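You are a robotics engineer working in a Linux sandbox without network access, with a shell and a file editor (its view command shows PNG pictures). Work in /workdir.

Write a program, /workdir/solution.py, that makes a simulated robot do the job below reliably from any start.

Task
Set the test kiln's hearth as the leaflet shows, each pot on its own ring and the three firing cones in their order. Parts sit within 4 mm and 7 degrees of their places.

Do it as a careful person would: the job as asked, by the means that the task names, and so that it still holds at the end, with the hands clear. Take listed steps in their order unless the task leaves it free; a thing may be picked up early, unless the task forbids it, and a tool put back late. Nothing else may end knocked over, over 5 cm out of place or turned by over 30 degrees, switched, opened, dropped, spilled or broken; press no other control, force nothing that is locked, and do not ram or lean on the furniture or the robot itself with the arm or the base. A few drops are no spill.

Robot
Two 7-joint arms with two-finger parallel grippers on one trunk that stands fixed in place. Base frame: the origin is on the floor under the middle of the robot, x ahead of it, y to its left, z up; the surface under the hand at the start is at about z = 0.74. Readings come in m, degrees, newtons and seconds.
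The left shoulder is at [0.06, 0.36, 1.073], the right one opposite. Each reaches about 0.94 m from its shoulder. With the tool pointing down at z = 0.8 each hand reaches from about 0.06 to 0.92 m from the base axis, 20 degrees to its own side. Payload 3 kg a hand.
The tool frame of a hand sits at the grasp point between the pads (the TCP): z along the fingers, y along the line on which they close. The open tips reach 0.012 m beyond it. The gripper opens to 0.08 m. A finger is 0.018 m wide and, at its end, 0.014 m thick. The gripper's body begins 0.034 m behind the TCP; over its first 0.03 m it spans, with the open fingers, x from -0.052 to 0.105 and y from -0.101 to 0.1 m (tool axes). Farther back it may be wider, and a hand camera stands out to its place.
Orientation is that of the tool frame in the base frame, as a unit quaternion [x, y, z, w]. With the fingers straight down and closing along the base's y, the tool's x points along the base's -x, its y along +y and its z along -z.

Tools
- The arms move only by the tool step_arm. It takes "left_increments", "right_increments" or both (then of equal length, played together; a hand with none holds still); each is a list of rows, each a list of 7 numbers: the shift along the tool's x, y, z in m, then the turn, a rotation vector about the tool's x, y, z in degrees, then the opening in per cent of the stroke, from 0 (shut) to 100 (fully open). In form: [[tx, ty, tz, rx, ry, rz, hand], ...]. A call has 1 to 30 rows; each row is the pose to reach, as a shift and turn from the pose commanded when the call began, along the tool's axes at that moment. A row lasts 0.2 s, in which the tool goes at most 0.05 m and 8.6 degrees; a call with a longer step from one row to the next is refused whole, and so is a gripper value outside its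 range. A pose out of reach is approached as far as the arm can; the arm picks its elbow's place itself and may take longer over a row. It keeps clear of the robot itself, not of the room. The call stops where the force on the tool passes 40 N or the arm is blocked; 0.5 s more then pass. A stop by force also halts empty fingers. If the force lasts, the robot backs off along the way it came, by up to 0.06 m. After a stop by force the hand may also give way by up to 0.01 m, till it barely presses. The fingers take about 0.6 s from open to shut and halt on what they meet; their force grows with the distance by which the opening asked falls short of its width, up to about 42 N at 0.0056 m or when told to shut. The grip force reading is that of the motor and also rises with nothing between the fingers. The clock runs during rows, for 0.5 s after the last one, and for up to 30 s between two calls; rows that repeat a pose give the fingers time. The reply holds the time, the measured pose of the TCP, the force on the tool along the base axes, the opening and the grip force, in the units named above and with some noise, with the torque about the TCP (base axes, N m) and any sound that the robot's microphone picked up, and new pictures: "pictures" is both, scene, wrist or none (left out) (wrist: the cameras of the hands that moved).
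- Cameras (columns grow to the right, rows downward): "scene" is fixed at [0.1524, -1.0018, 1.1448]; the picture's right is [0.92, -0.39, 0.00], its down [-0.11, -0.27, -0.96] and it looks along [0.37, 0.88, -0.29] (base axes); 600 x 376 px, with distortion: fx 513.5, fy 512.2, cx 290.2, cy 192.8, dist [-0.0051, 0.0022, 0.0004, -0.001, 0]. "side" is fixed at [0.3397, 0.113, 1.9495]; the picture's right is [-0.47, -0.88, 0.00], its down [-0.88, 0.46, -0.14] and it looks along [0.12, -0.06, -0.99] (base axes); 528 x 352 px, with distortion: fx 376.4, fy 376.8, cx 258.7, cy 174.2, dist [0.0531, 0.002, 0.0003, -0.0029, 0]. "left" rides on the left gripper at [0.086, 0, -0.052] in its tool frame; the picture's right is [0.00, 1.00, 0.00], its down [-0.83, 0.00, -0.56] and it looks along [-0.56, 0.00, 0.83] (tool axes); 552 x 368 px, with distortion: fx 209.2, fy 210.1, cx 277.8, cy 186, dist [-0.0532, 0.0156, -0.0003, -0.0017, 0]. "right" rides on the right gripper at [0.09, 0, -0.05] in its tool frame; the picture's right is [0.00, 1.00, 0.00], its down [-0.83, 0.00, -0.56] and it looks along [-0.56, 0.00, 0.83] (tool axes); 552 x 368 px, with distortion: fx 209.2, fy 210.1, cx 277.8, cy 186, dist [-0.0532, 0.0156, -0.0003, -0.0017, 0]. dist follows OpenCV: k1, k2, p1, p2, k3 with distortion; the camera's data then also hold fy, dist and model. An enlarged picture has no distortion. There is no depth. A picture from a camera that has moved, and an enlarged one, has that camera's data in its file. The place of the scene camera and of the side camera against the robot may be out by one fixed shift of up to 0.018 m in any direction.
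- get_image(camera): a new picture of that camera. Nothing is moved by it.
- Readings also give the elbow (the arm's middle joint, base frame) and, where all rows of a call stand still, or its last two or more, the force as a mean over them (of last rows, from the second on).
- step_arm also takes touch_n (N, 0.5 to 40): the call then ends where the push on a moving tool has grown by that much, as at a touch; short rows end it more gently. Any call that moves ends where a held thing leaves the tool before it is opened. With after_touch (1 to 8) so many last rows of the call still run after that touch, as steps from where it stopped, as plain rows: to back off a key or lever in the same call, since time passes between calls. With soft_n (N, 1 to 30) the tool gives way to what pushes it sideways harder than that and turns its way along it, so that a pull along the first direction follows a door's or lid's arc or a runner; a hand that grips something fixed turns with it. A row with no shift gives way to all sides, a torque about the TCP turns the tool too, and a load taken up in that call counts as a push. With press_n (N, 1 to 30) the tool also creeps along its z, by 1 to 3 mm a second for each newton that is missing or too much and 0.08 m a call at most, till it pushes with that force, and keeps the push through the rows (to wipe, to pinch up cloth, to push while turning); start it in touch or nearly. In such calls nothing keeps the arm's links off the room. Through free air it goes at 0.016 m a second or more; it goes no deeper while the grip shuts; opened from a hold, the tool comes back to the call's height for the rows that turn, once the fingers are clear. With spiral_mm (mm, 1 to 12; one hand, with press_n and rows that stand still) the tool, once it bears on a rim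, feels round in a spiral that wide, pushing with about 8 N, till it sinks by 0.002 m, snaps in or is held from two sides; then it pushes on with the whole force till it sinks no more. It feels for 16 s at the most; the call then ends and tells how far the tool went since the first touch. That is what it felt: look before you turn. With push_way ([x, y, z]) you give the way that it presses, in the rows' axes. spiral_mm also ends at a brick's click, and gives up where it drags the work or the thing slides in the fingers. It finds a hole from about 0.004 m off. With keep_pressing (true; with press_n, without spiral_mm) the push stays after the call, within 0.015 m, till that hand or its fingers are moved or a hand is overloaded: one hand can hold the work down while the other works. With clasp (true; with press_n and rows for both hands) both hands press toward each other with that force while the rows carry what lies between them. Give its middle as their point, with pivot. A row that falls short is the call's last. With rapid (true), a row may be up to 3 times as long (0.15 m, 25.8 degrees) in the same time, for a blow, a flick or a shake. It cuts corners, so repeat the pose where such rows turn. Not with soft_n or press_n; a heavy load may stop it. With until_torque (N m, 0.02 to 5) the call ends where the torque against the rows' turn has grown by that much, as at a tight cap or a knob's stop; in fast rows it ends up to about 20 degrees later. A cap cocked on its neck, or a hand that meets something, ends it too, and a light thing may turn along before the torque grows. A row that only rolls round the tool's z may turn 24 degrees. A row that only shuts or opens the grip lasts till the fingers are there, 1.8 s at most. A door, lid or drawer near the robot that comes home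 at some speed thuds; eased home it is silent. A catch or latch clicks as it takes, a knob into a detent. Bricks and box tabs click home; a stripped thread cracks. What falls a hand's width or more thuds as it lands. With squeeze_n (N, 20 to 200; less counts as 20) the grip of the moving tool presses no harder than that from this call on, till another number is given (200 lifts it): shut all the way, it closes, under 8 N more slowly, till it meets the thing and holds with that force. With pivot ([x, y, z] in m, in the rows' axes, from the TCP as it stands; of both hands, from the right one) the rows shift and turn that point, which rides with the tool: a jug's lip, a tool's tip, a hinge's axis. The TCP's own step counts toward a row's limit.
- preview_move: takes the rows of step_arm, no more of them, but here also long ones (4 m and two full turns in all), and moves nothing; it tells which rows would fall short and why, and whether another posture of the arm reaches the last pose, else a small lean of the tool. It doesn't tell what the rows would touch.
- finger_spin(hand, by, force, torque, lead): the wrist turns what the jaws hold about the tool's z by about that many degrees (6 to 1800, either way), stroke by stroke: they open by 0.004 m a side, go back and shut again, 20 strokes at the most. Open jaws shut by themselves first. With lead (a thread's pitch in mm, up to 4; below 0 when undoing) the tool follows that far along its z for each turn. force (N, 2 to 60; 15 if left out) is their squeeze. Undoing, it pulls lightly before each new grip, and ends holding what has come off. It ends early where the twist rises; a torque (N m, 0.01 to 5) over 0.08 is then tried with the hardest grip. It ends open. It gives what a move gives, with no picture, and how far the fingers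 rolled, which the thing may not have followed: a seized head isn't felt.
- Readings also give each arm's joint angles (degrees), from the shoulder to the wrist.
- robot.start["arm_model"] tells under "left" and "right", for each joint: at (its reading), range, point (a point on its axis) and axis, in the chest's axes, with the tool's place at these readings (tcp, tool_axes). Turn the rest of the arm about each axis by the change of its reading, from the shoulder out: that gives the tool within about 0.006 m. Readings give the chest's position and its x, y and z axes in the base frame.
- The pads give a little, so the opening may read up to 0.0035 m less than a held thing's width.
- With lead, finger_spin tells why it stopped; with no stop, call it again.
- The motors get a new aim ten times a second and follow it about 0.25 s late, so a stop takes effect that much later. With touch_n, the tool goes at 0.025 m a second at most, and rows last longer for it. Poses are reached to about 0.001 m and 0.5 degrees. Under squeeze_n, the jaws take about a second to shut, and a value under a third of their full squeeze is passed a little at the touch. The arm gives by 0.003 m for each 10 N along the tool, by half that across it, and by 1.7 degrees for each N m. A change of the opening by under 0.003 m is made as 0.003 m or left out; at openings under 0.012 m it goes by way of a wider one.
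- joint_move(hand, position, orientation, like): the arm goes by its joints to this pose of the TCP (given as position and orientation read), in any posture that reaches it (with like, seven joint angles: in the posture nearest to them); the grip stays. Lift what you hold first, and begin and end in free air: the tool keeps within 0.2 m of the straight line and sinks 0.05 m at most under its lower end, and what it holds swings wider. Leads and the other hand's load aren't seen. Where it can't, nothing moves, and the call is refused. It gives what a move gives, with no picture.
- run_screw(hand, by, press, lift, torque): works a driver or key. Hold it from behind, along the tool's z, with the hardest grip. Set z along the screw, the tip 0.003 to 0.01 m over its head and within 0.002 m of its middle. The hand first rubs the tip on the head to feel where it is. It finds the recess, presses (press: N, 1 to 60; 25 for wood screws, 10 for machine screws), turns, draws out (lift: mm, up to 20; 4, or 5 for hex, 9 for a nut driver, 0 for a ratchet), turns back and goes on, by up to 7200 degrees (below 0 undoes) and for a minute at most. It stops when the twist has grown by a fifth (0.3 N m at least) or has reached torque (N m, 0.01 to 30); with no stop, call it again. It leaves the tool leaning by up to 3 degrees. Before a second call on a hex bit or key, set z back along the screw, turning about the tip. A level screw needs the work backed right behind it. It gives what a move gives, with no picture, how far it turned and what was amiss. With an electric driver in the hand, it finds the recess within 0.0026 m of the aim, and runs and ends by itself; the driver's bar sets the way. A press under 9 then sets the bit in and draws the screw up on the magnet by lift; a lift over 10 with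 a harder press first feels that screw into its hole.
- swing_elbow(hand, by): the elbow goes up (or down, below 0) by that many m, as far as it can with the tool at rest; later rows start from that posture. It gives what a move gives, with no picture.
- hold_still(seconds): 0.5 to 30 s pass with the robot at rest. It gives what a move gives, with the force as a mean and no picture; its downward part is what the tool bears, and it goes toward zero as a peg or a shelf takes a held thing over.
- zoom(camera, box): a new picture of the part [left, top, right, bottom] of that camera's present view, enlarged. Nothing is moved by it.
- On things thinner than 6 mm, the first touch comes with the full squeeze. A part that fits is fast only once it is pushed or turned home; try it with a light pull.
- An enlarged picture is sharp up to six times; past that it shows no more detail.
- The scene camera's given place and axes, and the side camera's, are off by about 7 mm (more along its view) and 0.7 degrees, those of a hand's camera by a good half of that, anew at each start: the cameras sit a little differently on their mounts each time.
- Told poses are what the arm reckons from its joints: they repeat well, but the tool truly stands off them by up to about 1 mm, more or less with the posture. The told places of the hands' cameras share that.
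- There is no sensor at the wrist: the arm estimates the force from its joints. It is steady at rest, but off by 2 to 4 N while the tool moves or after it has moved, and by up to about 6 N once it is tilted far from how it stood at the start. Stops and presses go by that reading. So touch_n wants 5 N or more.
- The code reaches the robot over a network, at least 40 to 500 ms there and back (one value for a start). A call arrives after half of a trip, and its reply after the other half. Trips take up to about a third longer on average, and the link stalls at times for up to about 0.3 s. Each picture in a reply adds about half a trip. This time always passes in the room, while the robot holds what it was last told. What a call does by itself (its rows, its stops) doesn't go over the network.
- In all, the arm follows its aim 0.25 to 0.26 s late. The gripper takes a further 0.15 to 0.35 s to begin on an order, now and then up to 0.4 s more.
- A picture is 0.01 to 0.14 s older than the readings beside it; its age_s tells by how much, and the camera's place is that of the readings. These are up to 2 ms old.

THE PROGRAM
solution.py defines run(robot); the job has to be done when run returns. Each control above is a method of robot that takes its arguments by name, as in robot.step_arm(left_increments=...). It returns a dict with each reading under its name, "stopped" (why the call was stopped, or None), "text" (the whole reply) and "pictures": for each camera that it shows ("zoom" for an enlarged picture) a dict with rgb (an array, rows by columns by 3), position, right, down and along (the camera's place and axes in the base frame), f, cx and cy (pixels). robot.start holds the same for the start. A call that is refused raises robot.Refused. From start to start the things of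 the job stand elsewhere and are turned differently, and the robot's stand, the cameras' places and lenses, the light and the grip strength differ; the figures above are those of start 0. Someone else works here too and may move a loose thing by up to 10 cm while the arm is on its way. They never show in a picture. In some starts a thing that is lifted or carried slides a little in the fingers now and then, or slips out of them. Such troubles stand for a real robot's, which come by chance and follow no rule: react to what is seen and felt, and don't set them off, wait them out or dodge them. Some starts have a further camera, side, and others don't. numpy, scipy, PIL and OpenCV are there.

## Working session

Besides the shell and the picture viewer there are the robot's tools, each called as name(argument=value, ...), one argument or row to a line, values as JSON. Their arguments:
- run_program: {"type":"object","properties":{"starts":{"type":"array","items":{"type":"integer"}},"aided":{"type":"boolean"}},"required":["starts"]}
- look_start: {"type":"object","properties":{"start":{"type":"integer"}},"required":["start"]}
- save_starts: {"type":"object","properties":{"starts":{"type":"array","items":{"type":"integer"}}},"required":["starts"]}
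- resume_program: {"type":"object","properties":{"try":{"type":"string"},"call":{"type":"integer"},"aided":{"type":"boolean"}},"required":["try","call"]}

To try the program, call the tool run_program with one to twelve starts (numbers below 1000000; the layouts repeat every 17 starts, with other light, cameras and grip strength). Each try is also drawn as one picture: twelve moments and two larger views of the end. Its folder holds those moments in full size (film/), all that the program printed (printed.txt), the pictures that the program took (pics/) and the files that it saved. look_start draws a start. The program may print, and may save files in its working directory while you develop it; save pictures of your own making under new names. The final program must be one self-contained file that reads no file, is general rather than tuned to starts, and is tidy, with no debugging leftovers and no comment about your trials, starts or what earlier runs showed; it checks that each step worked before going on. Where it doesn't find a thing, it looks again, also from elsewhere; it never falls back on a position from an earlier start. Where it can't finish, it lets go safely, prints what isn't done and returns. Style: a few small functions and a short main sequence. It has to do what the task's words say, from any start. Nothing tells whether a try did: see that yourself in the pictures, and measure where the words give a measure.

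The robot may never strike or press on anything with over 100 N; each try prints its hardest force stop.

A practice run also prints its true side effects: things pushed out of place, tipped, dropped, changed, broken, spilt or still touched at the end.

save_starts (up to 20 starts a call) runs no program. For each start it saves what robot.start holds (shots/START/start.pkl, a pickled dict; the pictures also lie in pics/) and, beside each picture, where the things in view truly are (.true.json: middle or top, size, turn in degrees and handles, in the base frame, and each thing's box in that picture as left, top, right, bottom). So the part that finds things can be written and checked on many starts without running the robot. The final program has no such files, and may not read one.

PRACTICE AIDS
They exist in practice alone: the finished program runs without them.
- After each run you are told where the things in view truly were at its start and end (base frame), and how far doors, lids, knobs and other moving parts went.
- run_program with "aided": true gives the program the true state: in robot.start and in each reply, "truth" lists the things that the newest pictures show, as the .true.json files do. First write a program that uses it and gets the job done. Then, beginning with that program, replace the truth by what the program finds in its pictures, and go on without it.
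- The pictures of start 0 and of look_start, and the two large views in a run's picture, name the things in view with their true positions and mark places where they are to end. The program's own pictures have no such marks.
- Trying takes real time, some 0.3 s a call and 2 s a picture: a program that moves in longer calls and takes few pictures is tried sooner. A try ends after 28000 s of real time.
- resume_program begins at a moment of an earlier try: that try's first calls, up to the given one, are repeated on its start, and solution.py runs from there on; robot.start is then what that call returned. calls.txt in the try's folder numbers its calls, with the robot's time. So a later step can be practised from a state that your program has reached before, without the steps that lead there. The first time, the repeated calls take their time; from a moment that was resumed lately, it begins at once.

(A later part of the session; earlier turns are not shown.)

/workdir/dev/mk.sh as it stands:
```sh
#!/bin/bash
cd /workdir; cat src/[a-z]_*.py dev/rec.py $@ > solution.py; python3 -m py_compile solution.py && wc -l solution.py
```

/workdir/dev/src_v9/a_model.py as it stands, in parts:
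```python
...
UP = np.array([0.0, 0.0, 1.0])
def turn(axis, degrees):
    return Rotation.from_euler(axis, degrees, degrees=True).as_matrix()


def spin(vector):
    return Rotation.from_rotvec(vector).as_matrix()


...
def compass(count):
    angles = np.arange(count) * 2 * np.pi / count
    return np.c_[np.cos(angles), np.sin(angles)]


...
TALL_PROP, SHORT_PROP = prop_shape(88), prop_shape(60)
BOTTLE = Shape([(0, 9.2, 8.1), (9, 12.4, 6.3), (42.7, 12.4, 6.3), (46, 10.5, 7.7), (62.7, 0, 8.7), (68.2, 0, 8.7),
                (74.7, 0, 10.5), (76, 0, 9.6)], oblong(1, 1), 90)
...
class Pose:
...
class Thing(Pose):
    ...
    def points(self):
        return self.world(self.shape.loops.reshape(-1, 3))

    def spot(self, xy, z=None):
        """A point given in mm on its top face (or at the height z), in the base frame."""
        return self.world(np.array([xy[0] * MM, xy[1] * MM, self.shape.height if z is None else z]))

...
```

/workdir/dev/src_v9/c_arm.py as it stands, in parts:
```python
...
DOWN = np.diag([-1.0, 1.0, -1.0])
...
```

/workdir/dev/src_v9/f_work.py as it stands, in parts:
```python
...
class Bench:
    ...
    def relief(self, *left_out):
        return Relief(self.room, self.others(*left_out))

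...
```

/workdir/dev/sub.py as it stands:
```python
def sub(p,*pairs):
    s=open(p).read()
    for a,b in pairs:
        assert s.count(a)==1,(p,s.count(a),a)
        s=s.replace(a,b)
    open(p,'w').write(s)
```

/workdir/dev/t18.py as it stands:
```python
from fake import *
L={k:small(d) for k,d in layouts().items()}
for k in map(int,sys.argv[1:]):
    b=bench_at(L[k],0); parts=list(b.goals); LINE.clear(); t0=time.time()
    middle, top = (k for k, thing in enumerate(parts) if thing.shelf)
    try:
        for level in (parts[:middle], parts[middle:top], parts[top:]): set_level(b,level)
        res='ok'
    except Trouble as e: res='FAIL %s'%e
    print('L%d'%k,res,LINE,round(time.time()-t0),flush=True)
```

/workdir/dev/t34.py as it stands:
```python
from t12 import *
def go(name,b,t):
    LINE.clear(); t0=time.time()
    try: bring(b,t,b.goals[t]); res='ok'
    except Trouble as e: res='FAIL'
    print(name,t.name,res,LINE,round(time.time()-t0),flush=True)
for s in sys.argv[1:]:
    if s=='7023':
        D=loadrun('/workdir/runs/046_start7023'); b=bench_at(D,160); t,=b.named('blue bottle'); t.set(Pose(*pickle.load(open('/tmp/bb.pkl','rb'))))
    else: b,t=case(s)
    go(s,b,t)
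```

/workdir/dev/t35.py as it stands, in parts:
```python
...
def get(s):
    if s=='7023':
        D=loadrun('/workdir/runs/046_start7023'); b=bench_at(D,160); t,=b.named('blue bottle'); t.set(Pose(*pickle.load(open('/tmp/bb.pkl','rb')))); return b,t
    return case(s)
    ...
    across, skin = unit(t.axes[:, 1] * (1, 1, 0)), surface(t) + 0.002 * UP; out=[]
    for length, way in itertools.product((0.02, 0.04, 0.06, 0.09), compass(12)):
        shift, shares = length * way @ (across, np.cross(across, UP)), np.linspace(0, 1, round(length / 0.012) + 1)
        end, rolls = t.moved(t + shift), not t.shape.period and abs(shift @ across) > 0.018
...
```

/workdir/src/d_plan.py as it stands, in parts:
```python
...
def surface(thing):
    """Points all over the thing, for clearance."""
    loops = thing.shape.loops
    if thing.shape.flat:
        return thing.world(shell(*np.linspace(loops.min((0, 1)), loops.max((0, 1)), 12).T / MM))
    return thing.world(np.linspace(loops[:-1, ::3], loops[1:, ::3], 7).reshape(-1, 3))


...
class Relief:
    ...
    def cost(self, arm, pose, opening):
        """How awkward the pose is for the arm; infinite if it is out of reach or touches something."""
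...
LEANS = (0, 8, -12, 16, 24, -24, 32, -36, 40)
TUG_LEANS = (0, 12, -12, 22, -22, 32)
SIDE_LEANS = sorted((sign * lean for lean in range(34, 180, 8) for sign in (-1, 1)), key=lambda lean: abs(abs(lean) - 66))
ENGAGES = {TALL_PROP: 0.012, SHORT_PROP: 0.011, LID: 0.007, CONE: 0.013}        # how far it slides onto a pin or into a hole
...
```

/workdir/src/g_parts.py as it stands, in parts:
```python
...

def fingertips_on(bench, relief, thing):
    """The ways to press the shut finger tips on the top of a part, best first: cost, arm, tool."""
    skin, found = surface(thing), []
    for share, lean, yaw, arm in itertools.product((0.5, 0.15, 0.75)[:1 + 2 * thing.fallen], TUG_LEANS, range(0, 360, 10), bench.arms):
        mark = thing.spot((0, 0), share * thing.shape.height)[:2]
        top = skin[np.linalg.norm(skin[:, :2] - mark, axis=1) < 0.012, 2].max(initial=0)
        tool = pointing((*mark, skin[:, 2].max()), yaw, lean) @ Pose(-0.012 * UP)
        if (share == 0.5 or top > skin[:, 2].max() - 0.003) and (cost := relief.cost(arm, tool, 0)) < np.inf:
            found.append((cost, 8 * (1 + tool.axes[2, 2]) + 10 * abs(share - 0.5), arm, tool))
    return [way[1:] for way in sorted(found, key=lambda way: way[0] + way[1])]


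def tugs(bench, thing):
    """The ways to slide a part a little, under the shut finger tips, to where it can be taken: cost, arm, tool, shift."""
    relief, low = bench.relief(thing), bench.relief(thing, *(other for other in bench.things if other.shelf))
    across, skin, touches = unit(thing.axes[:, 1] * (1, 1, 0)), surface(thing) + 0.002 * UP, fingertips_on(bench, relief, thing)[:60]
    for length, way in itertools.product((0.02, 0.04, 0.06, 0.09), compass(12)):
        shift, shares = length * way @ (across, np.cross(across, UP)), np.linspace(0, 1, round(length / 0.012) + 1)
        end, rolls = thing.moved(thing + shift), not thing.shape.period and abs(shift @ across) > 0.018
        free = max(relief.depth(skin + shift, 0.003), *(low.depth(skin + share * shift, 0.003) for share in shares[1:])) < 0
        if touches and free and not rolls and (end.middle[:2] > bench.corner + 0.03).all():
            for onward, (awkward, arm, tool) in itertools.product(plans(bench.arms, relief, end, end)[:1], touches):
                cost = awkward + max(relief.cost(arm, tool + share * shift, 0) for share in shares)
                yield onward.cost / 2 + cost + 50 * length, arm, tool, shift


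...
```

View /tmp/m.png

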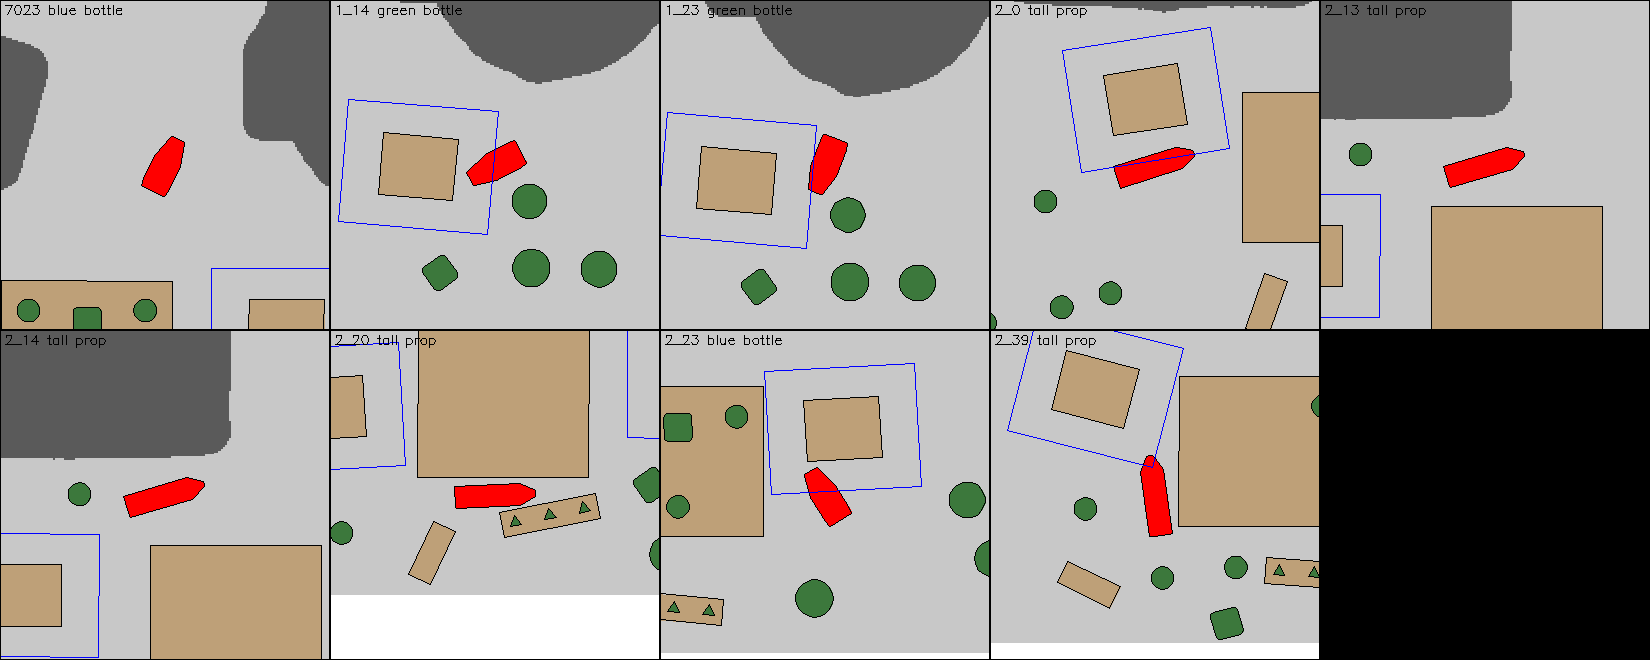

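```bash
cd /workdir; python3 - <<'E'
import sys; sys.path.insert(0,'dev')
from sub import sub
s=open('src/g_parts.py').read()
a=s.index('def fingertips_on('); b=s.index('def tugs(')
new='''def fingertips_on(bench, relief, thing):
    """The ways to press the shut finger tips on the top of a part, best first: awkwardness, arm, tool."""
    skin, found = surface(thing), []
    for share in (0.5, 0.15, 0.75) if thing.fallen else (0.5,):
        mark = np.r_[thing.spot((0, 0), share * thing.shape.height)[:2], skin[:, 2].max()]
        if share == 0.5 or np.linalg.norm(skin - mark, axis=1).min() < 0.007:
            for tilt, yaw, arm in itertools.product(TUG_TILTS, range(0, 360, 20), bench.arms):
                tool = Pose(mark, spin(np.radians([*tilt, 0])) @ turn('z', yaw) @ DOWN) @ Pose(-0.012 * UP)
                awkward = 12 * (1 + tool.axes[2, 2]) + 10 * abs(share - 0.5)
                found.append((relief.cost(arm, tool, 0) + awkward, awkward, arm, tool))
    return [way[1:] for way in sorted(found, key=lambda way: way[0]) if way[0] < np.inf]


'''
open('src/g_parts.py','w').write(s[:a]+new+s[b:])
sub('src/d_plan.py',("TUG_LEANS = (0, 12, -12, 22, -22, 32)\n","TUG_TILTS = [(0, 0), *13 * compass(6), *25 * compass(12), *36 * compass(12)]\n"))
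E
cd dev; export OMP_NUM_THREADS=1; (python3 t34.py 7023 1_14 1_23 2_0 2_13 > /tmp/o1 2>&1 &  python3 t34.py 2_14 2_20 2_23 2_36 2_39 > /tmp/o2 2>&1; wait); cat /tmp/o1 /tmp/o2;  python3 t35.py 7023 1_14 1_23 2_0 2_23 | cut -c1-900
```

```text
7023 blue bottle ok ['tug blue bottle c15 [-90.  -6.]', 'blue bottle ->15 (0.85 -0.12) c8'] 11
1_14 green bottle FAIL ['lid ->0 (0.81 -0.52) c2'] 1
1_23 green bottle ok ['tug green bottle c12 [  9. -59.]', 'green bottle ->0 (0.78 -0.58) c14'] 19
2_0 tall prop FAIL [] 0
2_13 tall prop FAIL [] 3
2_14 tall prop FAIL ['tall prop ->0 (0.80 0.24) c2'] 7
2_20 tall prop FAIL ['cone holder ->0 (0.39 0.50) c4'] 5
2_23 blue bottle FAIL [] 0
2_36 blue bottle ok ['tug blue bottle c13 [-38. -13.]', 'blue bottle ->0 (0.84 -0.45) c10'] 9
2_39 tall prop FAIL ['tall prop ->0 (0.56 0.25) c0', 'short prop ->0 (0.42 0.09) c0'] 6
7023 blue bottle [ 0.889 -0.153  0.759] wedged True touches 20 [(np.float64(2.3), 'r', [31.0, -18.0, -20.0]), (np.float64(2.3), 'r', [31.0, -18.0, -40.0]), (np.float64(2.3), 'r', [31.0, -18.0, -60.0])]
    [([-9, -18], None, 5.4), ([-17, -11], None, 5.4), ([-20, -1], None, 5.4), ([-18, 9], None, 5.4), ([-11, 17], None, 5.4), ([-1, 20], None, 5.6), ([9, 18], None, 8.6), ([17, 11], None, inf), ([20, 1], None, inf), ([18, -9], None, inf), ([11, -17], None, 7.4), ([1, -20], None, 5.4), ([-18, -36], None, 5.4), ([-33, -22], 20, 5.4), ([-40, -3], 20, 5.4), ([-36, 18], None, 5.4), ([-22, 33], None, 5.4), ([-3, 40], None, 5.8), ([18, 36], None, inf), ([33, 22], None, inf), ([40, 3], None, inf), ([36, -18], None, inf), ([22, -33], None, inf), ([3, -40], None, 7.4), ([-26, -54], 20, 5.4), ([-50, -33], 13, 5.4), ([-60, -4], 13, 6.7), ([-54, 26], 19, 7.5), ([-33, 50], None, 5.4), ([-4, 60], None, inf), ([26, 54], None, inf), ([50, 33], None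, inf), ([60, 4], None, inf), ([54, -26], None, inf), ([33, -50], None, inf), ([4, -60], None, 7.4), ([-40, -81], 12, 5.4), ([-75, -50], 8, 8.2), ([-90, -6], 8,
1_14 green bottle [ 0.857 -0.354  0.759] wedged True touches 0 []
    [([28, -53], None, inf), ([76, -48], None, inf), ([42, -80], 12, inf)]
1_23 green bottle [ 0.876 -0.369  0.759] wedged True touches 37 [(np.float64(1.1), 'r', [12.0, -22.0, 100.0]), (np.float64(1.1), 'r', [12.0, -22.0, -80.0]), (np.float64(2.3), 'r', [31.0, -18.0, -20.0])]
    [([13, -16], None, 5.8), ([3, -20], None, 4.6), ([-7, -19], None, 4.6), ([-16, -13], None, 5.8), ([37, -15], None, inf), ([25, -31], None, 7.0), ([6, -40], 13, 4.6), ([38, -47], 21, inf), ([9, -59], 9, 4.6), ([14, -89], 9, 4.6)]
2_0 tall prop [0.688 0.13  0.755] wedged True touches 0 []
    [([-20, 4], None, inf)]
2_23 blue bottle [ 0.54  -0.146  0.759] wedged True touches 0 []
    [([-40, -1], 6, inf), ([-51, -32], 7, inf), ([-60, -2], 7, inf), ([-53, 28], 6, inf), ([-42, -79], 6, inf), ([-76, -48], 5, inf)]
```

```bash
cd /workdir; python3 - <<'E'
import sys; sys.path.insert(0,'dev')
from sub import sub
sub('src/g_parts.py',
("""    skin, found = surface(thing), []
    for share in (0.5, 0.15, 0.75) if thing.fallen else (0.5,):
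        mark = np.r_[thing.spot((0, 0), share * thing.shape.height)[:2], skin[:, 2].max()]
        if share == 0.5 or np.linalg.norm(skin - mark, axis=1).min() < 0.007:
            for tilt, yaw, arm in itertools.product(TUG_TILTS, range(0, 360, 20), bench.arms):
                tool = Pose(mark, spin(np.radians([*tilt, 0])) @ turn('z', yaw) @ DOWN) @ Pose(-0.012 * UP)
                awkward = 12 * (1 + tool.axes[2, 2]) + 10 * abs(share - 0.5)
                found.append((relief.cost(arm, tool, 0) + awkward, awkward, arm, tool))
""","""    top, found = thing.points[:, 2].max(), []
    for share in TUG_SPOTS.get(thing.shape, (0.5,)):
        mark = np.r_[thing.spot((0, 0), share * thing.shape.height)[:2], top]
        for tilt, yaw, arm in itertools.product(TUG_TILTS, range(0, 360, 20), bench.arms):
            tool = Pose(mark, spin(np.radians([*tilt, 0])) @ turn('z', yaw) @ DOWN) @ Pose(-0.012 * UP)
            awkward = 12 * (1 + tool.axes[2, 2]) + 10 * abs(share - 0.5)
            found.append((relief.cost(arm, tool, 0) + awkward, awkward, arm, tool))
"""),
("(0.02, 0.04, 0.06, 0.09), compass(12)","(0.02, 0.04, 0.06, 0.09, 0.13, 0.18), compass(12)"),
("round(length / 0.012) + 1","round(length / 0.015) + 2"))
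sub('src/d_plan.py',("TUG_TILTS =","TUG_SPOTS = {TALL_PROP: (0.5, 0.15, 0.72), SHORT_PROP: (0.5, 0.15), BOTTLE: (0.45, 0.2)}      # along it, as shares of its height\nTUG_TILTS ="))
E
sed -i 's/(0.02, 0.04, 0.06, 0.09), compass/(0.02, 0.04, 0.06, 0.09,0.13,0.18), compass/' dev/t35.py
cd dev; export OMP_NUM_THREADS=1; (python3 t34.py 7023 1_14 1_23 2_0 2_13 > /tmp/o1 2>&1 &  python3 t34.py 2_14 2_20 2_23 2_36 2_39 > /tmp/o2 2>&1; wait); cat /tmp/o1 /tmp/o2
```

```text
7023 blue bottle ok ['tug blue bottle c15 [-90.  -6.]', 'blue bottle ->15 (0.85 -0.12) c8'] 14
1_14 green bottle ok ['tug green bottle c19 [ 42. -80.]', 'green bottle ->88 (0.90 -0.51) c9', 'green bottle ->0 (0.66 -0.56) c9'] 26
1_23 green bottle ok ['tug green bottle c13 [  9. -59.]', 'green bottle ->0 (0.78 -0.58) c14'] 20
2_0 tall prop FAIL [] 0
2_13 tall prop FAIL [] 4
2_14 tall prop FAIL ['tall prop ->0 (0.80 0.24) c2'] 7
2_20 tall prop ok ['tug tall prop c20 [ -9. 180.]', 'tall prop ->4 (0.40 0.51) c15'] 39
2_23 blue bottle ok ['tug blue bottle c9 [-40.  -1.]', 'blue bottle ->88 (0.49 -0.26) c7', 'blue bottle ->0 (0.41 -0.25) c6'] 27
2_36 blue bottle ok ['tug blue bottle c14 [-38. -13.]', 'blue bottle ->0 (0.84 -0.45) c10'] 9
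2_39 tall prop FAIL ['tall prop ->0 (0.56 0.25) c0', 'short prop ->0 (0.42 0.09) c0'] 6
```

```bash
cd /workdir/dev; export OMP_NUM_THREADS=1; (timeout 550 python3 t18.py 6 0 1 2 3 5 7 8 > /tmp/o1 2>&1 &  timeout 550 python3 t18.py 4 9 10 11 12 13 14 15 16 > /tmp/o2 2>&1; wait); cat /tmp/o1 /tmp/o2 | cut -c1-330; cd ..; sh dev/mk.sh
```

```text
L6 ok ['tug cone holder c14 [-38. -13.]', 'cone holder ->0 (0.62 -0.40) c10', 'lid ->0 (0.75 -0.58) c3'] 14
L0 ok ['short prop ->0 (0.42 0.30) c0'] 8
L1 ok ['short prop ->0 (0.51 0.33) c3', 'jar ->0 (0.61 -0.49) c0'] 10
L2 ok ['short prop ->0 (0.56 0.39) c0', 'lid ->0 (0.70 -0.63) c8'] 11
L3 ok [] 8
L5 ok ['jar ->0 (0.60 -0.47) c0'] 10
L7 ok ['short prop ->0 (0.65 0.31) c0', 'short prop ->0 (0.71 0.47) c0', 'lid ->0 (0.84 -0.43) c3'] 12
L8 ok [] 8
L4 ok [] 7
L9 ok ['lid ->0 (0.84 -0.20) c6'] 9
L10 ok ['cone holder ->0 (0.49 0.25) c6'] 7
L11 ok ['cone holder ->0 (0.64 0.15) c16', 'lid ->0 (0.60 -0.45) c0', 'yellow cone c10'] 11
L12 ok ['jar ->0 (0.65 -0.50) c0'] 8
L13 ok ['jar ->0 (0.77 -0.60) c1', 'yellow cone c9'] 8
L14 ok ['lid ->0 (0.81 -0.55) c3'] 8
L15 ok [] 7
L16 ok [] 7
1705 solution.py
```

run_program(
  starts=[7018,7023,800,801,802,803,804,805,806,807,808,809],
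)

```text
start 7018: the program ran to its end; ended at 1132 s after 656 calls; force stops 0; side effects: none; picture: runs/047_start7018/film.png
truly, at the start (base frame, m): tall kiln prop middle [0.719, 0.086, 0.793], turned -40.0 degrees; tall kiln prop middle [0.488, 0.393, 0.793], turned -41.0 degrees; tall kiln prop middle [0.6, 0.343, 0.793], turned -19.0 degrees; green bud bottle middle [0.616, -0.397, 0.778], turned 63.0 degrees; black bud bottle middle [0.559, -0.572, 0.778], turned 57.0 degrees; blue bud bottle middle [0.601, -0.259, 0.778], turned 79.0 degrees; three-ring kiln shelf middle [0.735, 0.227, 0.779], turned -83.0 degrees; short kiln prop middle [0.536, 0.298, 0.779], turned 143.0 degrees; short kiln prop middle [0.572, 0.163, 0.779], turned 54.0 degrees; short kiln prop middle [0.483, 0.006, 0.779], turned 21.0 degrees; white sake cup middle [0.668, -0.578, 0.763], turned 77.0 degrees; red sake cup middle [0.5, -0.235, 0.763], turned -168.0 degrees; yellow sake cup middle [0.535, -0.442, 0.763], turned -133.0 degrees; top kiln shelf middle [0.742, -0.323, 0.779], turned -89.0 degrees; brown salt jar middle [0.647, -0.485, 0.759], turned 134.0 degrees; salt jar lid middle [0.796, -0.506, 0.753], turned -157.0 degrees
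truly, at the end (base frame, m): tall kiln prop middle [0.745, -0.128, 0.833], turned -10.0 degrees; tall kiln prop middle [0.625, -0.05, 0.834], turned -71.0 degrees; tall kiln prop middle [0.745, 0.028, 0.833], turned -49.0 degrees; green bud bottle middle [0.64, 0.015, 0.818], turned -90.0 degrees; black bud bottle middle [0.731, -0.05, 0.818], turned 91.0 degrees; blue bud bottle middle [0.641, -0.114, 0.818], turned 0.0 degrees; three-ring kiln shelf middle [0.686, -0.049, 0.872], turned -90.0 degrees; short kiln prop middle [0.624, -0.049, 0.915], turned 114.0 degrees; short kiln prop middle [0.745, 0.029, 0.915], turned 38.0 degrees; short kiln prop middle [0.744, -0.127, 0.915], turned 176.0 degrees; white sake cup middle [0.642, 0.015, 0.899], turned 92.0 degrees; red sake cup middle [0.732, -0.049, 0.899], turned -78.0 degrees; yellow sake cup middle [0.641, -0.113, 0.899], turned -28.0 degrees; top kiln shelf middle [0.685, -0.05, 0.94], turned -90.0 degrees; brown salt jar middle [0.663, 0.0, 0.963], turned 179.0 degrees; salt jar lid middle [0.663, 0.0, 0.988], turned -62.0 degrees
the green bottle slipped from the fingers
the short prop slipped from the fingers

start 7023: the program ran to its end; ended at 896 s after 567 calls; force stops 0; side effects: none; picture: runs/047_start7023/film.png
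truly, at the start (base frame, m): tall kiln prop middle [0.506, 0.323, 0.793], turned 1.0 degrees; tall kiln prop middle [0.758, 0.048, 0.793], turned -113.0 degrees; tall kiln prop middle [0.434, 0.315, 0.793], turned -46.0 degrees; green bud bottle middle [0.652, -0.525, 0.778], turned 154.0 degrees; black bud bottle middle [0.724, -0.524, 0.778], turned -176.0 degrees; blue bud bottle middle [0.837, -0.149, 0.778], turned 104.0 degrees; three-ring kiln shelf middle [0.711, 0.218, 0.779], turned -67.0 degrees; short kiln prop middle [0.536, 0.136, 0.779], turned 156.0 degrees; short kiln prop middle [0.506, 0.012, 0.779], turned 13.0 degrees; short kiln prop middle [0.608, 0.388, 0.779], turned 107.0 degrees; white sake cup middle [0.527, -0.374, 0.763], turned 35.0 degrees; red sake cup middle [0.518, -0.216, 0.763], turned -85.0 degrees; yellow sake cup middle [0.537, -0.293, 0.763], turned 24.0 degrees; top kiln shelf middle [0.67, -0.315, 0.779], turned -90.0 degrees; brown salt jar middle [0.561, -0.509, 0.759], turned 102.0 degrees; salt jar lid middle [0.739, -0.44, 0.753], turned 137.0 degrees
truly, at the end (base frame, m): tall kiln prop middle [0.575, -0.05, 0.833], turned -44.0 degrees; tall kiln prop middle [0.696, -0.127, 0.833], turned -127.0 degrees; tall kiln prop middle [0.695, 0.028, 0.834], turned -91.0 degrees; green bud bottle middle [0.591, 0.014, 0.818], turned -180.0 degrees; black bud bottle middle [0.681, -0.049, 0.818], turned -90.0 degrees; blue bud bottle middle [0.591, -0.114, 0.818], turned 180.0 degrees; three-ring kiln shelf middle [0.636, -0.05, 0.872], turned -90.0 degrees; short kiln prop middle [0.695, 0.028, 0.915], turned 156.0 degrees; short kiln prop middle [0.695, -0.128, 0.915], turned 43.0 degrees; short kiln prop middle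 [0.575, -0.05, 0.915], turned 8.0 degrees; white sake cup middle [0.592, 0.015, 0.899], turned 35.0 degrees; red sake cup middle [0.681, -0.049, 0.899], turned -117.0 degrees; yellow sake cup middle [0.591, -0.113, 0.899], turned 129.0 degrees; top kiln shelf middle [0.636, -0.05, 0.94], turned -90.0 degrees; brown salt jar middle [0.613, 0.0, 0.963], turned 147.0 degrees; salt jar lid middle [0.613, 0.001, 0.988], turned -88.0 degrees
the short prop slipped from the fingers

start 800: the program ran to its end; ended at 863 s after 547 calls; force stops 0; side effects: none; picture: runs/047_start800/film.png
truly, at the start (base frame, m): tall kiln prop middle [0.457, 0.108, 0.793], turned -40.0 degrees; tall kiln prop middle [0.38, 0.465, 0.793], turned 152.0 degrees; tall kiln prop middle [0.54, 0.239, 0.793], turned -58.0 degrees; green bud bottle middle [0.5, -0.213, 0.778], turned -69.0 degrees; black bud bottle middle [0.373, -0.152, 0.778], turned 109.0 degrees; blue bud bottle middle [0.75, -0.006, 0.778], turned 158.0 degrees; three-ring kiln shelf middle [0.672, 0.347, 0.779], turned -84.0 degrees; short kiln prop middle [0.455, 0.285, 0.779], turned 7.0 degrees; short kiln prop middle [0.568, 0.185, 0.779], turned -26.0 degrees; short kiln prop middle [0.4, 0.19, 0.779], turned -18.0 degrees; white sake cup middle [0.387, -0.327, 0.763], turned 47.0 degrees; red sake cup middle [0.447, -0.429, 0.763], turned -137.0 degrees; yellow sake cup middle [0.472, -0.133, 0.763], turned 68.0 degrees; top kiln shelf middle [0.632, -0.236, 0.779], turned -91.0 degrees; brown salt jar middle [0.619, -0.436, 0.759], turned -10.0 degrees; salt jar lid middle [0.688, -0.339, 0.753], turned 59.0 degrees
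truly, at the end (base frame, m): tall kiln prop middle [0.646, -0.028, 0.833], turned -54.0 degrees; tall kiln prop middle [0.525, 0.05, 0.833], turned 107.0 degrees; tall kiln prop middle [0.645, 0.129, 0.833], turned -58.0 degrees; green bud bottle middle [0.541, 0.113, 0.818], turned -90.0 degrees; black bud bottle middle [0.632, 0.051, 0.818], turned 179.0 degrees; blue bud bottle middle [0.541, -0.014, 0.818], turned -90.0 degrees; three-ring kiln shelf middle [0.585, 0.05, 0.872], turned -90.0 degrees; short kiln prop middle [0.526, 0.05, 0.915], turned -8.0 degrees; short kiln prop middle [0.645, -0.028, 0.915], turned 65.0 degrees; short kiln prop middle [0.645, 0.128, 0.915], turned -3.0 degrees; white sake cup middle [0.542, 0.114, 0.899], turned 47.0 degrees; red sake cup middle [0.631, 0.05, 0.899], turned -17.0 degrees; yellow sake cup middle [0.541, -0.014, 0.899], turned 129.0 degrees; top kiln shelf middle [0.585, 0.05, 0.94], turned -90.0 degrees; brown salt jar middle [0.563, 0.1, 0.963], turned 50.0 degrees; salt jar lid middle [0.563, 0.099, 0.988], turned 134.0 degrees

start 801: the program ran to its end; ended at 899 s after 564 calls; force stops 0; side effects: none; picture: runs/047_start801/film.png
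truly, at the start (base frame, m): tall kiln prop middle [0.506, 0.323, 0.793], turned 1.0 degrees; tall kiln prop middle [0.758, 0.048, 0.793], turned -113.0 degrees; tall kiln prop middle [0.434, 0.315, 0.793], turned -46.0 degrees; green bud bottle middle [0.652, -0.524, 0.778], turned 154.0 degrees; black bud bottle middle [0.724, -0.524, 0.778], turned -176.0 degrees; blue bud bottle middle [0.837, -0.149, 0.778], turned 104.0 degrees; three-ring kiln shelf middle [0.711, 0.218, 0.779], turned -67.0 degrees; short kiln prop middle [0.536, 0.136, 0.779], turned 156.0 degrees; short kiln prop middle [0.506, 0.012, 0.779], turned 13.0 degrees; short kiln prop middle [0.608, 0.388, 0.779], turned 107.0 degrees; white sake cup middle [0.527, -0.374, 0.763], turned 35.0 degrees; red sake cup middle [0.518, -0.216, 0.763], turned -85.0 degrees; yellow sake cup middle [0.537, -0.293, 0.763], turned 24.0 degrees; top kiln shelf middle [0.67, -0.315, 0.779], turned -90.0 degrees; brown salt jar middle [0.561, -0.509, 0.759], turned 102.0 degrees; salt jar lid middle [0.739, -0.44, 0.753], turned 137.0 degrees
truly, at the end (base frame, m): tall kiln prop middle [0.575, -0.05, 0.833], turned -43.0 degrees; tall kiln prop middle [0.695, -0.127, 0.833], turned -128.0 degrees; tall kiln prop middle [0.695, 0.029, 0.834], turned -91.0 degrees; green bud bottle middle [0.591, 0.015, 0.818], turned 180.0 degrees; black bud bottle middle [0.682, -0.05, 0.818], turned -89.0 degrees; blue bud bottle middle [0.591, -0.114, 0.818], turned -180.0 degrees; three-ring kiln shelf middle [0.635, -0.05, 0.872], turned -90.0 degrees; short kiln prop middle [0.696, 0.029, 0.915], turned 156.0 degrees; short kiln prop middle [0.695, -0.128, 0.915], turned 58.0 degrees; short kiln prop middle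 [0.575, -0.049, 0.915], turned 2.0 degrees; white sake cup middle [0.592, 0.014, 0.899], turned 35.0 degrees; red sake cup middle [0.681, -0.049, 0.899], turned 1.0 degrees; yellow sake cup middle [0.591, -0.114, 0.899], turned 130.0 degrees; top kiln shelf middle [0.635, -0.05, 0.94], turned -90.0 degrees; brown salt jar middle [0.614, 0.001, 0.963], turned 147.0 degrees; salt jar lid middle [0.614, 0.0, 0.988], turned 107.0 degrees
the red cup is not where it was

start 802: the program ran to its end; ended at 863 s after 503 calls; force stops 0; side effects: none; picture: runs/047_start802/film.png
truly, at the start (base frame, m): tall kiln prop middle [0.514, 0.369, 0.793], turned 109.0 degrees; tall kiln prop middle [0.7, 0.269, 0.793], turned 132.0 degrees; tall kiln prop middle [0.633, 0.45, 0.793], turned -113.0 degrees; green bud bottle middle [0.595, -0.255, 0.778], turned -3.0 degrees; black bud bottle middle [0.77, -0.329, 0.778], turned 103.0 degrees; blue bud bottle middle [0.619, -0.096, 0.778], turned -74.0 degrees; three-ring kiln shelf middle [0.843, 0.318, 0.779], turned -96.0 degrees; short kiln prop middle [0.573, 0.383, 0.779], turned -172.0 degrees; short kiln prop middle [0.576, 0.445, 0.779], turned 29.0 degrees; short kiln prop middle [0.63, 0.53, 0.779], turned 11.0 degrees; white sake cup middle [0.52, -0.237, 0.763], turned 115.0 degrees; red sake cup middle [0.526, -0.122, 0.763], turned -88.0 degrees; yellow sake cup middle [0.598, -0.182, 0.763], turned 178.0 degrees; top kiln shelf middle [0.77, -0.164, 0.779], turned -90.0 degrees; brown salt jar middle [0.667, -0.325, 0.759], turned 103.0 degrees; salt jar lid middle [0.733, -0.443, 0.753], turned 64.0 degrees
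truly, at the end (base frame, m): tall kiln prop middle [0.796, 0.178, 0.833], turned 93.0 degrees; tall kiln prop middle [0.796, 0.022, 0.833], turned 102.0 degrees; tall kiln prop middle [0.676, 0.1, 0.833], turned -158.0 degrees; green bud bottle middle [0.691, 0.163, 0.818], turned 0.0 degrees; black bud bottle middle [0.78, 0.1, 0.818], turned -180.0 degrees; blue bud bottle middle [0.691, 0.036, 0.818], turned 0.0 degrees; three-ring kiln shelf middle [0.736, 0.1, 0.872], turned -90.0 degrees; short kiln prop middle [0.796, 0.021, 0.915], turned 83.0 degrees; short kiln prop middle [0.795, 0.178, 0.915], turned -31.0 degrees; short kiln prop middle [0.675, 0.1, 0.915], turned -34.0 degrees; white sake cup middle [0.691, 0.163, 0.899], turned 70.0 degrees; red sake cup middle [0.782, 0.099, 0.899], turned -59.0 degrees; yellow sake cup middle [0.69, 0.037, 0.899], turned -108.0 degrees; top kiln shelf middle [0.736, 0.1, 0.94], turned -90.0 degrees; brown salt jar middle [0.712, 0.151, 0.963], turned 133.0 degrees; salt jar lid middle [0.713, 0.151, 0.988], turned 139.0 degrees

start 803: the program ran to its end; ended at 921 s after 530 calls; force stops 0; side effects: none; picture: runs/047_start803/film.png
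truly, at the start (base frame, m): tall kiln prop middle [0.755, 0.066, 0.793], turned -152.0 degrees; tall kiln prop middle [0.451, 0.187, 0.793], turned 166.0 degrees; tall kiln prop middle [0.498, 0.11, 0.793], turned 68.0 degrees; green bud bottle middle [0.623, -0.499, 0.778], turned 94.0 degrees; black bud bottle middle [0.538, -0.452, 0.778], turned -69.0 degrees; blue bud bottle middle [0.457, -0.442, 0.778], turned 171.0 degrees; three-ring kiln shelf middle [0.651, 0.301, 0.779], turned -95.0 degrees; short kiln prop middle [0.417, 0.323, 0.779], turned -119.0 degrees; short kiln prop middle [0.556, 0.134, 0.779], turned 176.0 degrees; short kiln prop middle [0.525, 0.338, 0.779], turned 70.0 degrees; white sake cup middle [0.486, -0.339, 0.763], turned -87.0 degrees; red sake cup middle [0.521, -0.196, 0.763], turned -69.0 degrees; yellow sake cup middle [0.398, -0.306, 0.763], turned -154.0 degrees; top kiln shelf middle [0.652, -0.249, 0.779], turned -92.0 degrees; brown salt jar middle [0.74, -0.516, 0.759], turned -118.0 degrees; salt jar lid middle [0.431, -0.228, 0.753], turned 99.0 degrees
truly, at the end (base frame, m): tall kiln prop middle [0.696, -0.078, 0.833], turned -153.0 degrees; tall kiln prop middle [0.575, 0.0, 0.834], turned 166.0 degrees; tall kiln prop middle [0.695, 0.078, 0.833], turned 84.0 degrees; green bud bottle middle [0.591, 0.063, 0.818], turned 90.0 degrees; black bud bottle middle [0.682, 0.0, 0.818], turned 1.0 degrees; blue bud bottle middle [0.591, -0.064, 0.818], turned 89.0 degrees; three-ring kiln shelf middle [0.635, 0.001, 0.872], turned -90.0 degrees; short kiln prop middle [0.696, 0.078, 0.915], turned -150.0 degrees; short kiln prop middle [0.696, -0.079, 0.915], turned -157.0 degrees; short kiln prop middle [0.576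, 0.0, 0.915], turned 40.0 degrees; white sake cup middle [0.591, 0.064, 0.899], turned -87.0 degrees; red sake cup middle [0.682, 0.0, 0.899], turned -21.0 degrees; yellow sake cup middle [0.591, -0.064, 0.899], turned -64.0 degrees; top kiln shelf middle [0.635, 0.0, 0.94], turned -90.0 degrees; brown salt jar middle [0.615, 0.049, 0.963], turned -70.0 degrees; salt jar lid middle [0.615, 0.049, 0.988], turned 114.0 degrees
the short prop slipped from the fingers

start 804: the program ran to its end; ended at 1253 s after 623 calls; force stops 0; side effects: none; picture: runs/047_start804/film.png
truly, at the start (base frame, m): tall kiln prop middle [0.558, 0.189, 0.793], turned -163.0 degrees; tall kiln prop middle [0.405, 0.079, 0.793], turned -47.0 degrees; tall kiln prop middle [0.54, 0.114, 0.793], turned -19.0 degrees; green bud bottle middle [0.823, -0.228, 0.778], turned 79.0 degrees; black bud bottle middle [0.501, -0.415, 0.778], turned -96.0 degrees; blue bud bottle middle [0.405, 0.0, 0.778], turned -165.0 degrees; three-ring kiln shelf middle [0.717, 0.176, 0.779], turned -104.0 degrees; short kiln prop middle [0.537, 0.353, 0.779], turned 87.0 degrees; short kiln prop middle [0.48, -0.012, 0.779], turned -133.0 degrees; short kiln prop middle [0.466, 0.086, 0.779], turned 100.0 degrees; white sake cup middle [0.462, -0.232, 0.763], turned -37.0 degrees; red sake cup middle [0.545, -0.214, 0.763], turned -178.0 degrees; yellow sake cup middle [0.542, -0.301, 0.763], turned 9.0 degrees; top kiln shelf middle [0.677, -0.3, 0.779], turned -89.0 degrees; brown salt jar middle [0.67, -0.477, 0.759], turned -176.0 degrees; salt jar lid middle [0.463, -0.514, 0.753], turned -71.0 degrees
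truly, at the end (base frame, m): tall kiln prop middle [0.576, -0.051, 0.833], turned 167.0 degrees; tall kiln prop middle [0.695, -0.128, 0.834], turned -47.0 degrees; tall kiln prop middle [0.695, 0.027, 0.833], turned -34.0 degrees; green bud bottle middle [0.592, 0.015, 0.818], turned 90.0 degrees; black bud bottle middle [0.681, -0.049, 0.818], turned -89.0 degrees; blue bud bottle middle [0.59, -0.114, 0.818], turned -90.0 degrees; three-ring kiln shelf middle [0.635, -0.051, 0.872], turned -90.0 degrees; short kiln prop middle [0.575, -0.05, 0.915], turned -56.0 degrees; short kiln prop middle [0.694, -0.128, 0.915], turned -117.0 degrees; short kiln prop middle [0.694, 0.028, 0.915], turned 100.0 degrees; white sake cup middle [0.592, 0.015, 0.899], turned -37.0 degrees; red sake cup middle [0.681, -0.049, 0.899], turned -162.0 degrees; yellow sake cup middle [0.59, -0.114, 0.899], turned 129.0 degrees; top kiln shelf middle [0.635, -0.05, 0.94], turned -90.0 degrees; brown salt jar middle [0.613, 0.001, 0.963], turned -131.0 degrees; salt jar lid middle [0.613, 0.001, 0.988], turned -26.0 degrees

start 805: the program ran to its end; ended at 1097 s after 587 calls; force stops 0; side effects: none; picture: runs/047_start805/film.png
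truly, at the start (base frame, m): tall kiln prop middle [0.614, 0.165, 0.793], turned -26.0 degrees; tall kiln prop middle [0.569, 0.103, 0.793], turned 98.0 degrees; tall kiln prop middle [0.767, 0.336, 0.793], turned -85.0 degrees; green bud bottle middle [0.893, -0.407, 0.778], turned -15.0 degrees; black bud bottle middle [0.824, -0.521, 0.778], turned -131.0 degrees; blue bud bottle middle [0.714, -0.28, 0.778], turned 125.0 degrees; three-ring kiln shelf middle [0.895, 0.228, 0.779], turned -90.0 degrees; short kiln prop middle [0.552, 0.188, 0.779], turned 45.0 degrees; short kiln prop middle [0.685, 0.192, 0.779], turned -8.0 degrees; short kiln prop middle [0.546, -0.024, 0.779], turned 55.0 degrees; white sake cup middle [0.72, -0.401, 0.763], turned -97.0 degrees; red sake cup middle [0.609, -0.175, 0.763], turned -95.0 degrees; yellow sake cup middle [0.596, -0.277, 0.763], turned -64.0 degrees; top kiln shelf middle [0.856, -0.251, 0.779], turned -95.0 degrees; brown salt jar middle [0.719, -0.492, 0.759], turned -156.0 degrees; salt jar lid middle [0.809, -0.399, 0.753], turned -171.0 degrees
truly, at the end (base frame, m): tall kiln prop middle [0.846, 0.078, 0.833], turned -26.0 degrees; tall kiln prop middle [0.846, -0.077, 0.834], turned 98.0 degrees; tall kiln prop middle [0.726, 0.0, 0.833], turned -115.0 degrees; green bud bottle middle [0.741, 0.065, 0.818], turned 0.0 degrees; black bud bottle middle [0.832, 0.0, 0.818], turned -90.0 degrees; blue bud bottle middle [0.741, -0.063, 0.818], turned 0.0 degrees; three-ring kiln shelf middle [0.786, 0.0, 0.872], turned -90.0 degrees; short kiln prop middle [0.845, 0.079, 0.915], turned 59.0 degrees; short kiln prop middle [0.725, 0.0, 0.915], turned -23.0 degrees; short kiln prop middle [0.846, -0.078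, 0.915], turned 71.0 degrees; white sake cup middle [0.742, 0.065, 0.899], turned -82.0 degrees; red sake cup middle [0.832, 0.0, 0.899], turned 145.0 degrees; yellow sake cup middle [0.741, -0.062, 0.899], turned 11.0 degrees; top kiln shelf middle [0.786, 0.001, 0.94], turned -90.0 degrees; brown salt jar middle [0.765, 0.052, 0.963], turned -125.0 degrees; salt jar lid middle [0.765, 0.052, 0.988], turned -22.0 degrees
the cone holder is not where it was

start 806: the program ran to its end; ended at 1175 s after 585 calls; force stops 0; side effects: none; picture: runs/047_start806/film.png
truly, at the start (base frame, m): tall kiln prop middle [0.606, 0.113, 0.793], turned -6.0 degrees; tall kiln prop middle [0.554, 0.421, 0.793], turned 174.0 degrees; tall kiln prop middle [0.596, 0.245, 0.793], turned 87.0 degrees; green bud bottle middle [0.65, -0.25, 0.778], turned 20.0 degrees; black bud bottle middle [0.685, -0.342, 0.778], turned -13.0 degrees; blue bud bottle middle [0.61, -0.07, 0.778], turned 11.0 degrees; three-ring kiln shelf middle [0.832, 0.292, 0.779], turned -84.0 degrees; short kiln prop middle [0.673, 0.3, 0.779], turned 129.0 degrees; short kiln prop middle [0.642, 0.185, 0.779], turned -56.0 degrees; short kiln prop middle [0.78, 0.45, 0.779], turned -143.0 degrees; white sake cup middle [0.62, -0.172, 0.763], turned -163.0 degrees; red sake cup middle [0.577, -0.289, 0.763], turned -31.0 degrees; yellow sake cup middle [0.54, -0.208, 0.763], turned 8.0 degrees; top kiln shelf middle [0.792, -0.192, 0.779], turned -89.0 degrees; brown salt jar middle [0.726, -0.448, 0.759], turned 110.0 degrees; salt jar lid middle [0.842, -0.389, 0.753], turned 119.0 degrees
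truly, at the end (base frame, m): tall kiln prop middle [0.796, -0.027, 0.833], turned -21.0 degrees; tall kiln prop middle [0.676, 0.05, 0.833], turned 143.0 degrees; green bud bottle middle [0.691, 0.113, 0.818], turned 0.0 degrees; black bud bottle middle [0.781, 0.05, 0.818], turned 90.0 degrees; blue bud bottle middle [0.691, -0.013, 0.818], turned -1.0 degrees; three-ring kiln shelf middle [0.735, 0.05, 0.872], turned -90.0 degrees; short kiln prop middle [0.795, 0.128, 0.915], turned 131.0 degrees; short kiln prop middle [0.796, -0.029, 0.915], turned -40.0 degrees; short kiln prop middle [0.675, 0.05, 0.915], turned -175.0 degrees; white sake cup middle [0.691, 0.114, 0.899], turned 166.0 degrees; red sake cup middle [0.781, 0.051, 0.899], turned -32.0 degrees; yellow sake cup middle [0.69, -0.013, 0.899], turned 83.0 degrees; top kiln shelf middle [0.735, 0.05, 0.94], turned -90.0 degrees; brown salt jar middle [0.715, 0.1, 0.963], turned 172.0 degrees; salt jar lid middle [0.715, 0.1, 0.988], turned -150.0 degrees; cone plaque middle [0.735, 0.01, 0.953], turned -90.0 degrees

start 807: the program ran to its end; ended at 1045 s after 507 calls; force stops 0; side effects: none; picture: runs/047_start807/film.png
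truly, at the start (base frame, m): tall kiln prop middle [0.622, 0.171, 0.793], turned -132.0 degrees; tall kiln prop middle [0.585, 0.325, 0.793], turned 174.0 degrees; tall kiln prop middle [0.644, 0.34, 0.793], turned -113.0 degrees; green bud bottle middle [0.568, -0.174, 0.778], turned 109.0 degrees; black bud bottle middle [0.69, -0.534, 0.778], turned 179.0 degrees; blue bud bottle middle [0.502, -0.031, 0.778], turned -176.0 degrees; three-ring kiln shelf middle [0.827, 0.247, 0.779], turned -108.0 degrees; short kiln prop middle [0.611, 0.239, 0.779], turned 139.0 degrees; short kiln prop middle [0.606, -0.028, 0.779], turned 158.0 degrees; short kiln prop middle [0.523, 0.187, 0.779], turned 123.0 degrees; white sake cup middle [0.838, -0.532, 0.763], turned -111.0 degrees; red sake cup middle [0.577, -0.316, 0.763], turned 44.0 degrees; yellow sake cup middle [0.556, -0.442, 0.763], turned -81.0 degrees; top kiln shelf middle [0.812, -0.22, 0.779], turned -88.0 degrees; brown salt jar middle [0.667, -0.403, 0.759], turned -16.0 degrees; salt jar lid middle [0.855, -0.439, 0.753], turned -11.0 degrees
truly, at the end (base frame, m): tall kiln prop middle [0.795, -0.078, 0.833], turned -147.0 degrees; tall kiln prop middle [0.796, 0.078, 0.833], turned 129.0 degrees; tall kiln prop middle [0.675, -0.001, 0.833], turned -143.0 degrees; green bud bottle middle [0.691, 0.065, 0.818], turned 90.0 degrees; black bud bottle middle [0.781, 0.0, 0.818], turned -180.0 degrees; blue bud bottle middle [0.69, -0.063, 0.818], turned -90.0 degrees; three-ring kiln shelf middle [0.736, 0.0, 0.872], turned -90.0 degrees; short kiln prop middle [0.675, 0.0, 0.915], turned 124.0 degrees; short kiln prop middle [0.795, -0.078, 0.915], turned -142.0 degrees; short kiln prop middle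 [0.795, 0.077, 0.915], turned 93.0 degrees; white sake cup middle [0.69, 0.065, 0.899], turned -141.0 degrees; red sake cup middle [0.782, 0.001, 0.899], turned 60.0 degrees; yellow sake cup middle [0.691, -0.063, 0.899], turned 24.0 degrees; top kiln shelf middle [0.735, 0.0, 0.94], turned -90.0 degrees; brown salt jar middle [0.712, 0.051, 0.963], turned 29.0 degrees; salt jar lid middle [0.713, 0.051, 0.988], turned 20.0 degrees

start 808: the program ran to its end; ended at 908 s after 544 calls; force stops 0; side effects: none; picture: runs/047_start808/film.png
truly, at the start (base frame, m): tall kiln prop middle [0.762, 0.086, 0.793], turned -127.0 degrees; tall kiln prop middle [0.497, 0.144, 0.793], turned -128.0 degrees; tall kiln prop middle [0.468, 0.215, 0.793], turned 175.0 degrees; green bud bottle middle [0.668, -0.428, 0.778], turned -104.0 degrees; black bud bottle middle [0.526, -0.41, 0.778], turned -116.0 degrees; blue bud bottle middle [0.432, -0.389, 0.778], turned 40.0 degrees; three-ring kiln shelf middle [0.712, 0.27, 0.779], turned -72.0 degrees; short kiln prop middle [0.511, 0.304, 0.779], turned 169.0 degrees; short kiln prop middle [0.516, 0.032, 0.779], turned 7.0 degrees; short kiln prop middle [0.421, 0.347, 0.779], turned -51.0 degrees; white sake cup middle [0.507, -0.531, 0.763], turned 167.0 degrees; red sake cup middle [0.516, -0.186, 0.763], turned 24.0 degrees; yellow sake cup middle [0.512, -0.3, 0.763], turned 30.0 degrees; top kiln shelf middle [0.673, -0.258, 0.779], turned -93.0 degrees; brown salt jar middle [0.762, -0.454, 0.759], turned -71.0 degrees; salt jar lid middle [0.839, -0.097, 0.753], turned 116.0 degrees
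truly, at the end (base frame, m): tall kiln prop middle [0.695, -0.079, 0.833], turned -142.0 degrees; tall kiln prop middle [0.695, 0.078, 0.834], turned -98.0 degrees; tall kiln prop middle [0.575, 0.0, 0.833], turned 160.0 degrees; green bud bottle middle [0.592, 0.064, 0.818], turned -90.0 degrees; black bud bottle middle [0.682, 0.0, 0.818], turned -89.0 degrees; blue bud bottle middle [0.591, -0.064, 0.818], turned -91.0 degrees; three-ring kiln shelf middle [0.635, 0.0, 0.872], turned -90.0 degrees; short kiln prop middle [0.695, 0.078, 0.915], turned 154.0 degrees; short kiln prop middle [0.694, -0.079, 0.915], turned 53.0 degrees; short kiln prop middle [0.576, 0.0, 0.915], turned -82.0 degrees; white sake cup middle [0.591, 0.064, 0.899], turned -177.0 degrees; red sake cup middle [0.68, 0.001, 0.899], turned 144.0 degrees; yellow sake cup middle [0.59, -0.064, 0.899], turned 104.0 degrees; top kiln shelf middle [0.635, 0.001, 0.94], turned -90.0 degrees; brown salt jar middle [0.614, 0.049, 0.963], turned -10.0 degrees; salt jar lid middle [0.614, 0.049, 0.988], turned 116.0 degrees

start 809: the program ran to its end; ended at 988 s after 564 calls; force stops 0; side effects: none; picture: runs/047_start809/film.png
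truly, at the start (base frame, m): tall kiln prop middle [0.458, -0.003, 0.793], turned -165.0 degrees; tall kiln prop middle [0.426, 0.344, 0.793], turned 141.0 degrees; tall kiln prop middle [0.518, 0.379, 0.793], turned 79.0 degrees; green bud bottle middle [0.487, -0.244, 0.778], turned -109.0 degrees; black bud bottle middle [0.407, -0.309, 0.778], turned -172.0 degrees; blue bud bottle middle [0.499, -0.178, 0.778], turned -3.0 degrees; three-ring kiln shelf middle [0.664, 0.278, 0.779], turned -100.0 degrees; short kiln prop middle [0.402, 0.169, 0.779], turned -56.0 degrees; short kiln prop middle [0.392, 0.44, 0.779], turned -13.0 degrees; short kiln prop middle [0.603, 0.445, 0.779], turned 98.0 degrees; white sake cup middle [0.456, -0.371, 0.763], turned 176.0 degrees; red sake cup middle [0.403, -0.132, 0.763], turned -79.0 degrees; yellow sake cup middle [0.46, -0.471, 0.763], turned -147.0 degrees; top kiln shelf middle [0.629, -0.17, 0.779], turned -87.0 degrees; brown salt jar middle [0.534, -0.336, 0.759], turned -173.0 degrees; salt jar lid middle [0.635, -0.435, 0.753], turned 80.0 degrees
truly, at the end (base frame, m): tall kiln prop middle [0.645, -0.027, 0.834], turned 179.0 degrees; tall kiln prop middle [0.645, 0.127, 0.833], turned 111.0 degrees; tall kiln prop middle [0.525, 0.05, 0.833], turned 49.0 degrees; green bud bottle middle [0.541, 0.115, 0.818], turned 180.0 degrees; black bud bottle middle [0.631, 0.051, 0.818], turned -179.0 degrees; blue bud bottle middle [0.541, -0.014, 0.818], turned 90.0 degrees; three-ring kiln shelf middle [0.585, 0.05, 0.872], turned -90.0 degrees; short kiln prop middle [0.645, -0.028, 0.915], turned -56.0 degrees; short kiln prop middle [0.646, 0.128, 0.915], turned -44.0 degrees; short kiln prop middle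 [0.525, 0.05, 0.915], turned 53.0 degrees; white sake cup middle [0.541, 0.115, 0.899], turned 177.0 degrees; red sake cup middle [0.631, 0.05, 0.899], turned -34.0 degrees; yellow sake cup middle [0.541, -0.013, 0.899], turned -43.0 degrees; top kiln shelf middle [0.585, 0.05, 0.94], turned -90.0 degrees; brown salt jar middle [0.564, 0.101, 0.963], turned -126.0 degrees; salt jar lid middle [0.565, 0.1, 0.988], turned 125.0 degrees
the white cup has been moved
```

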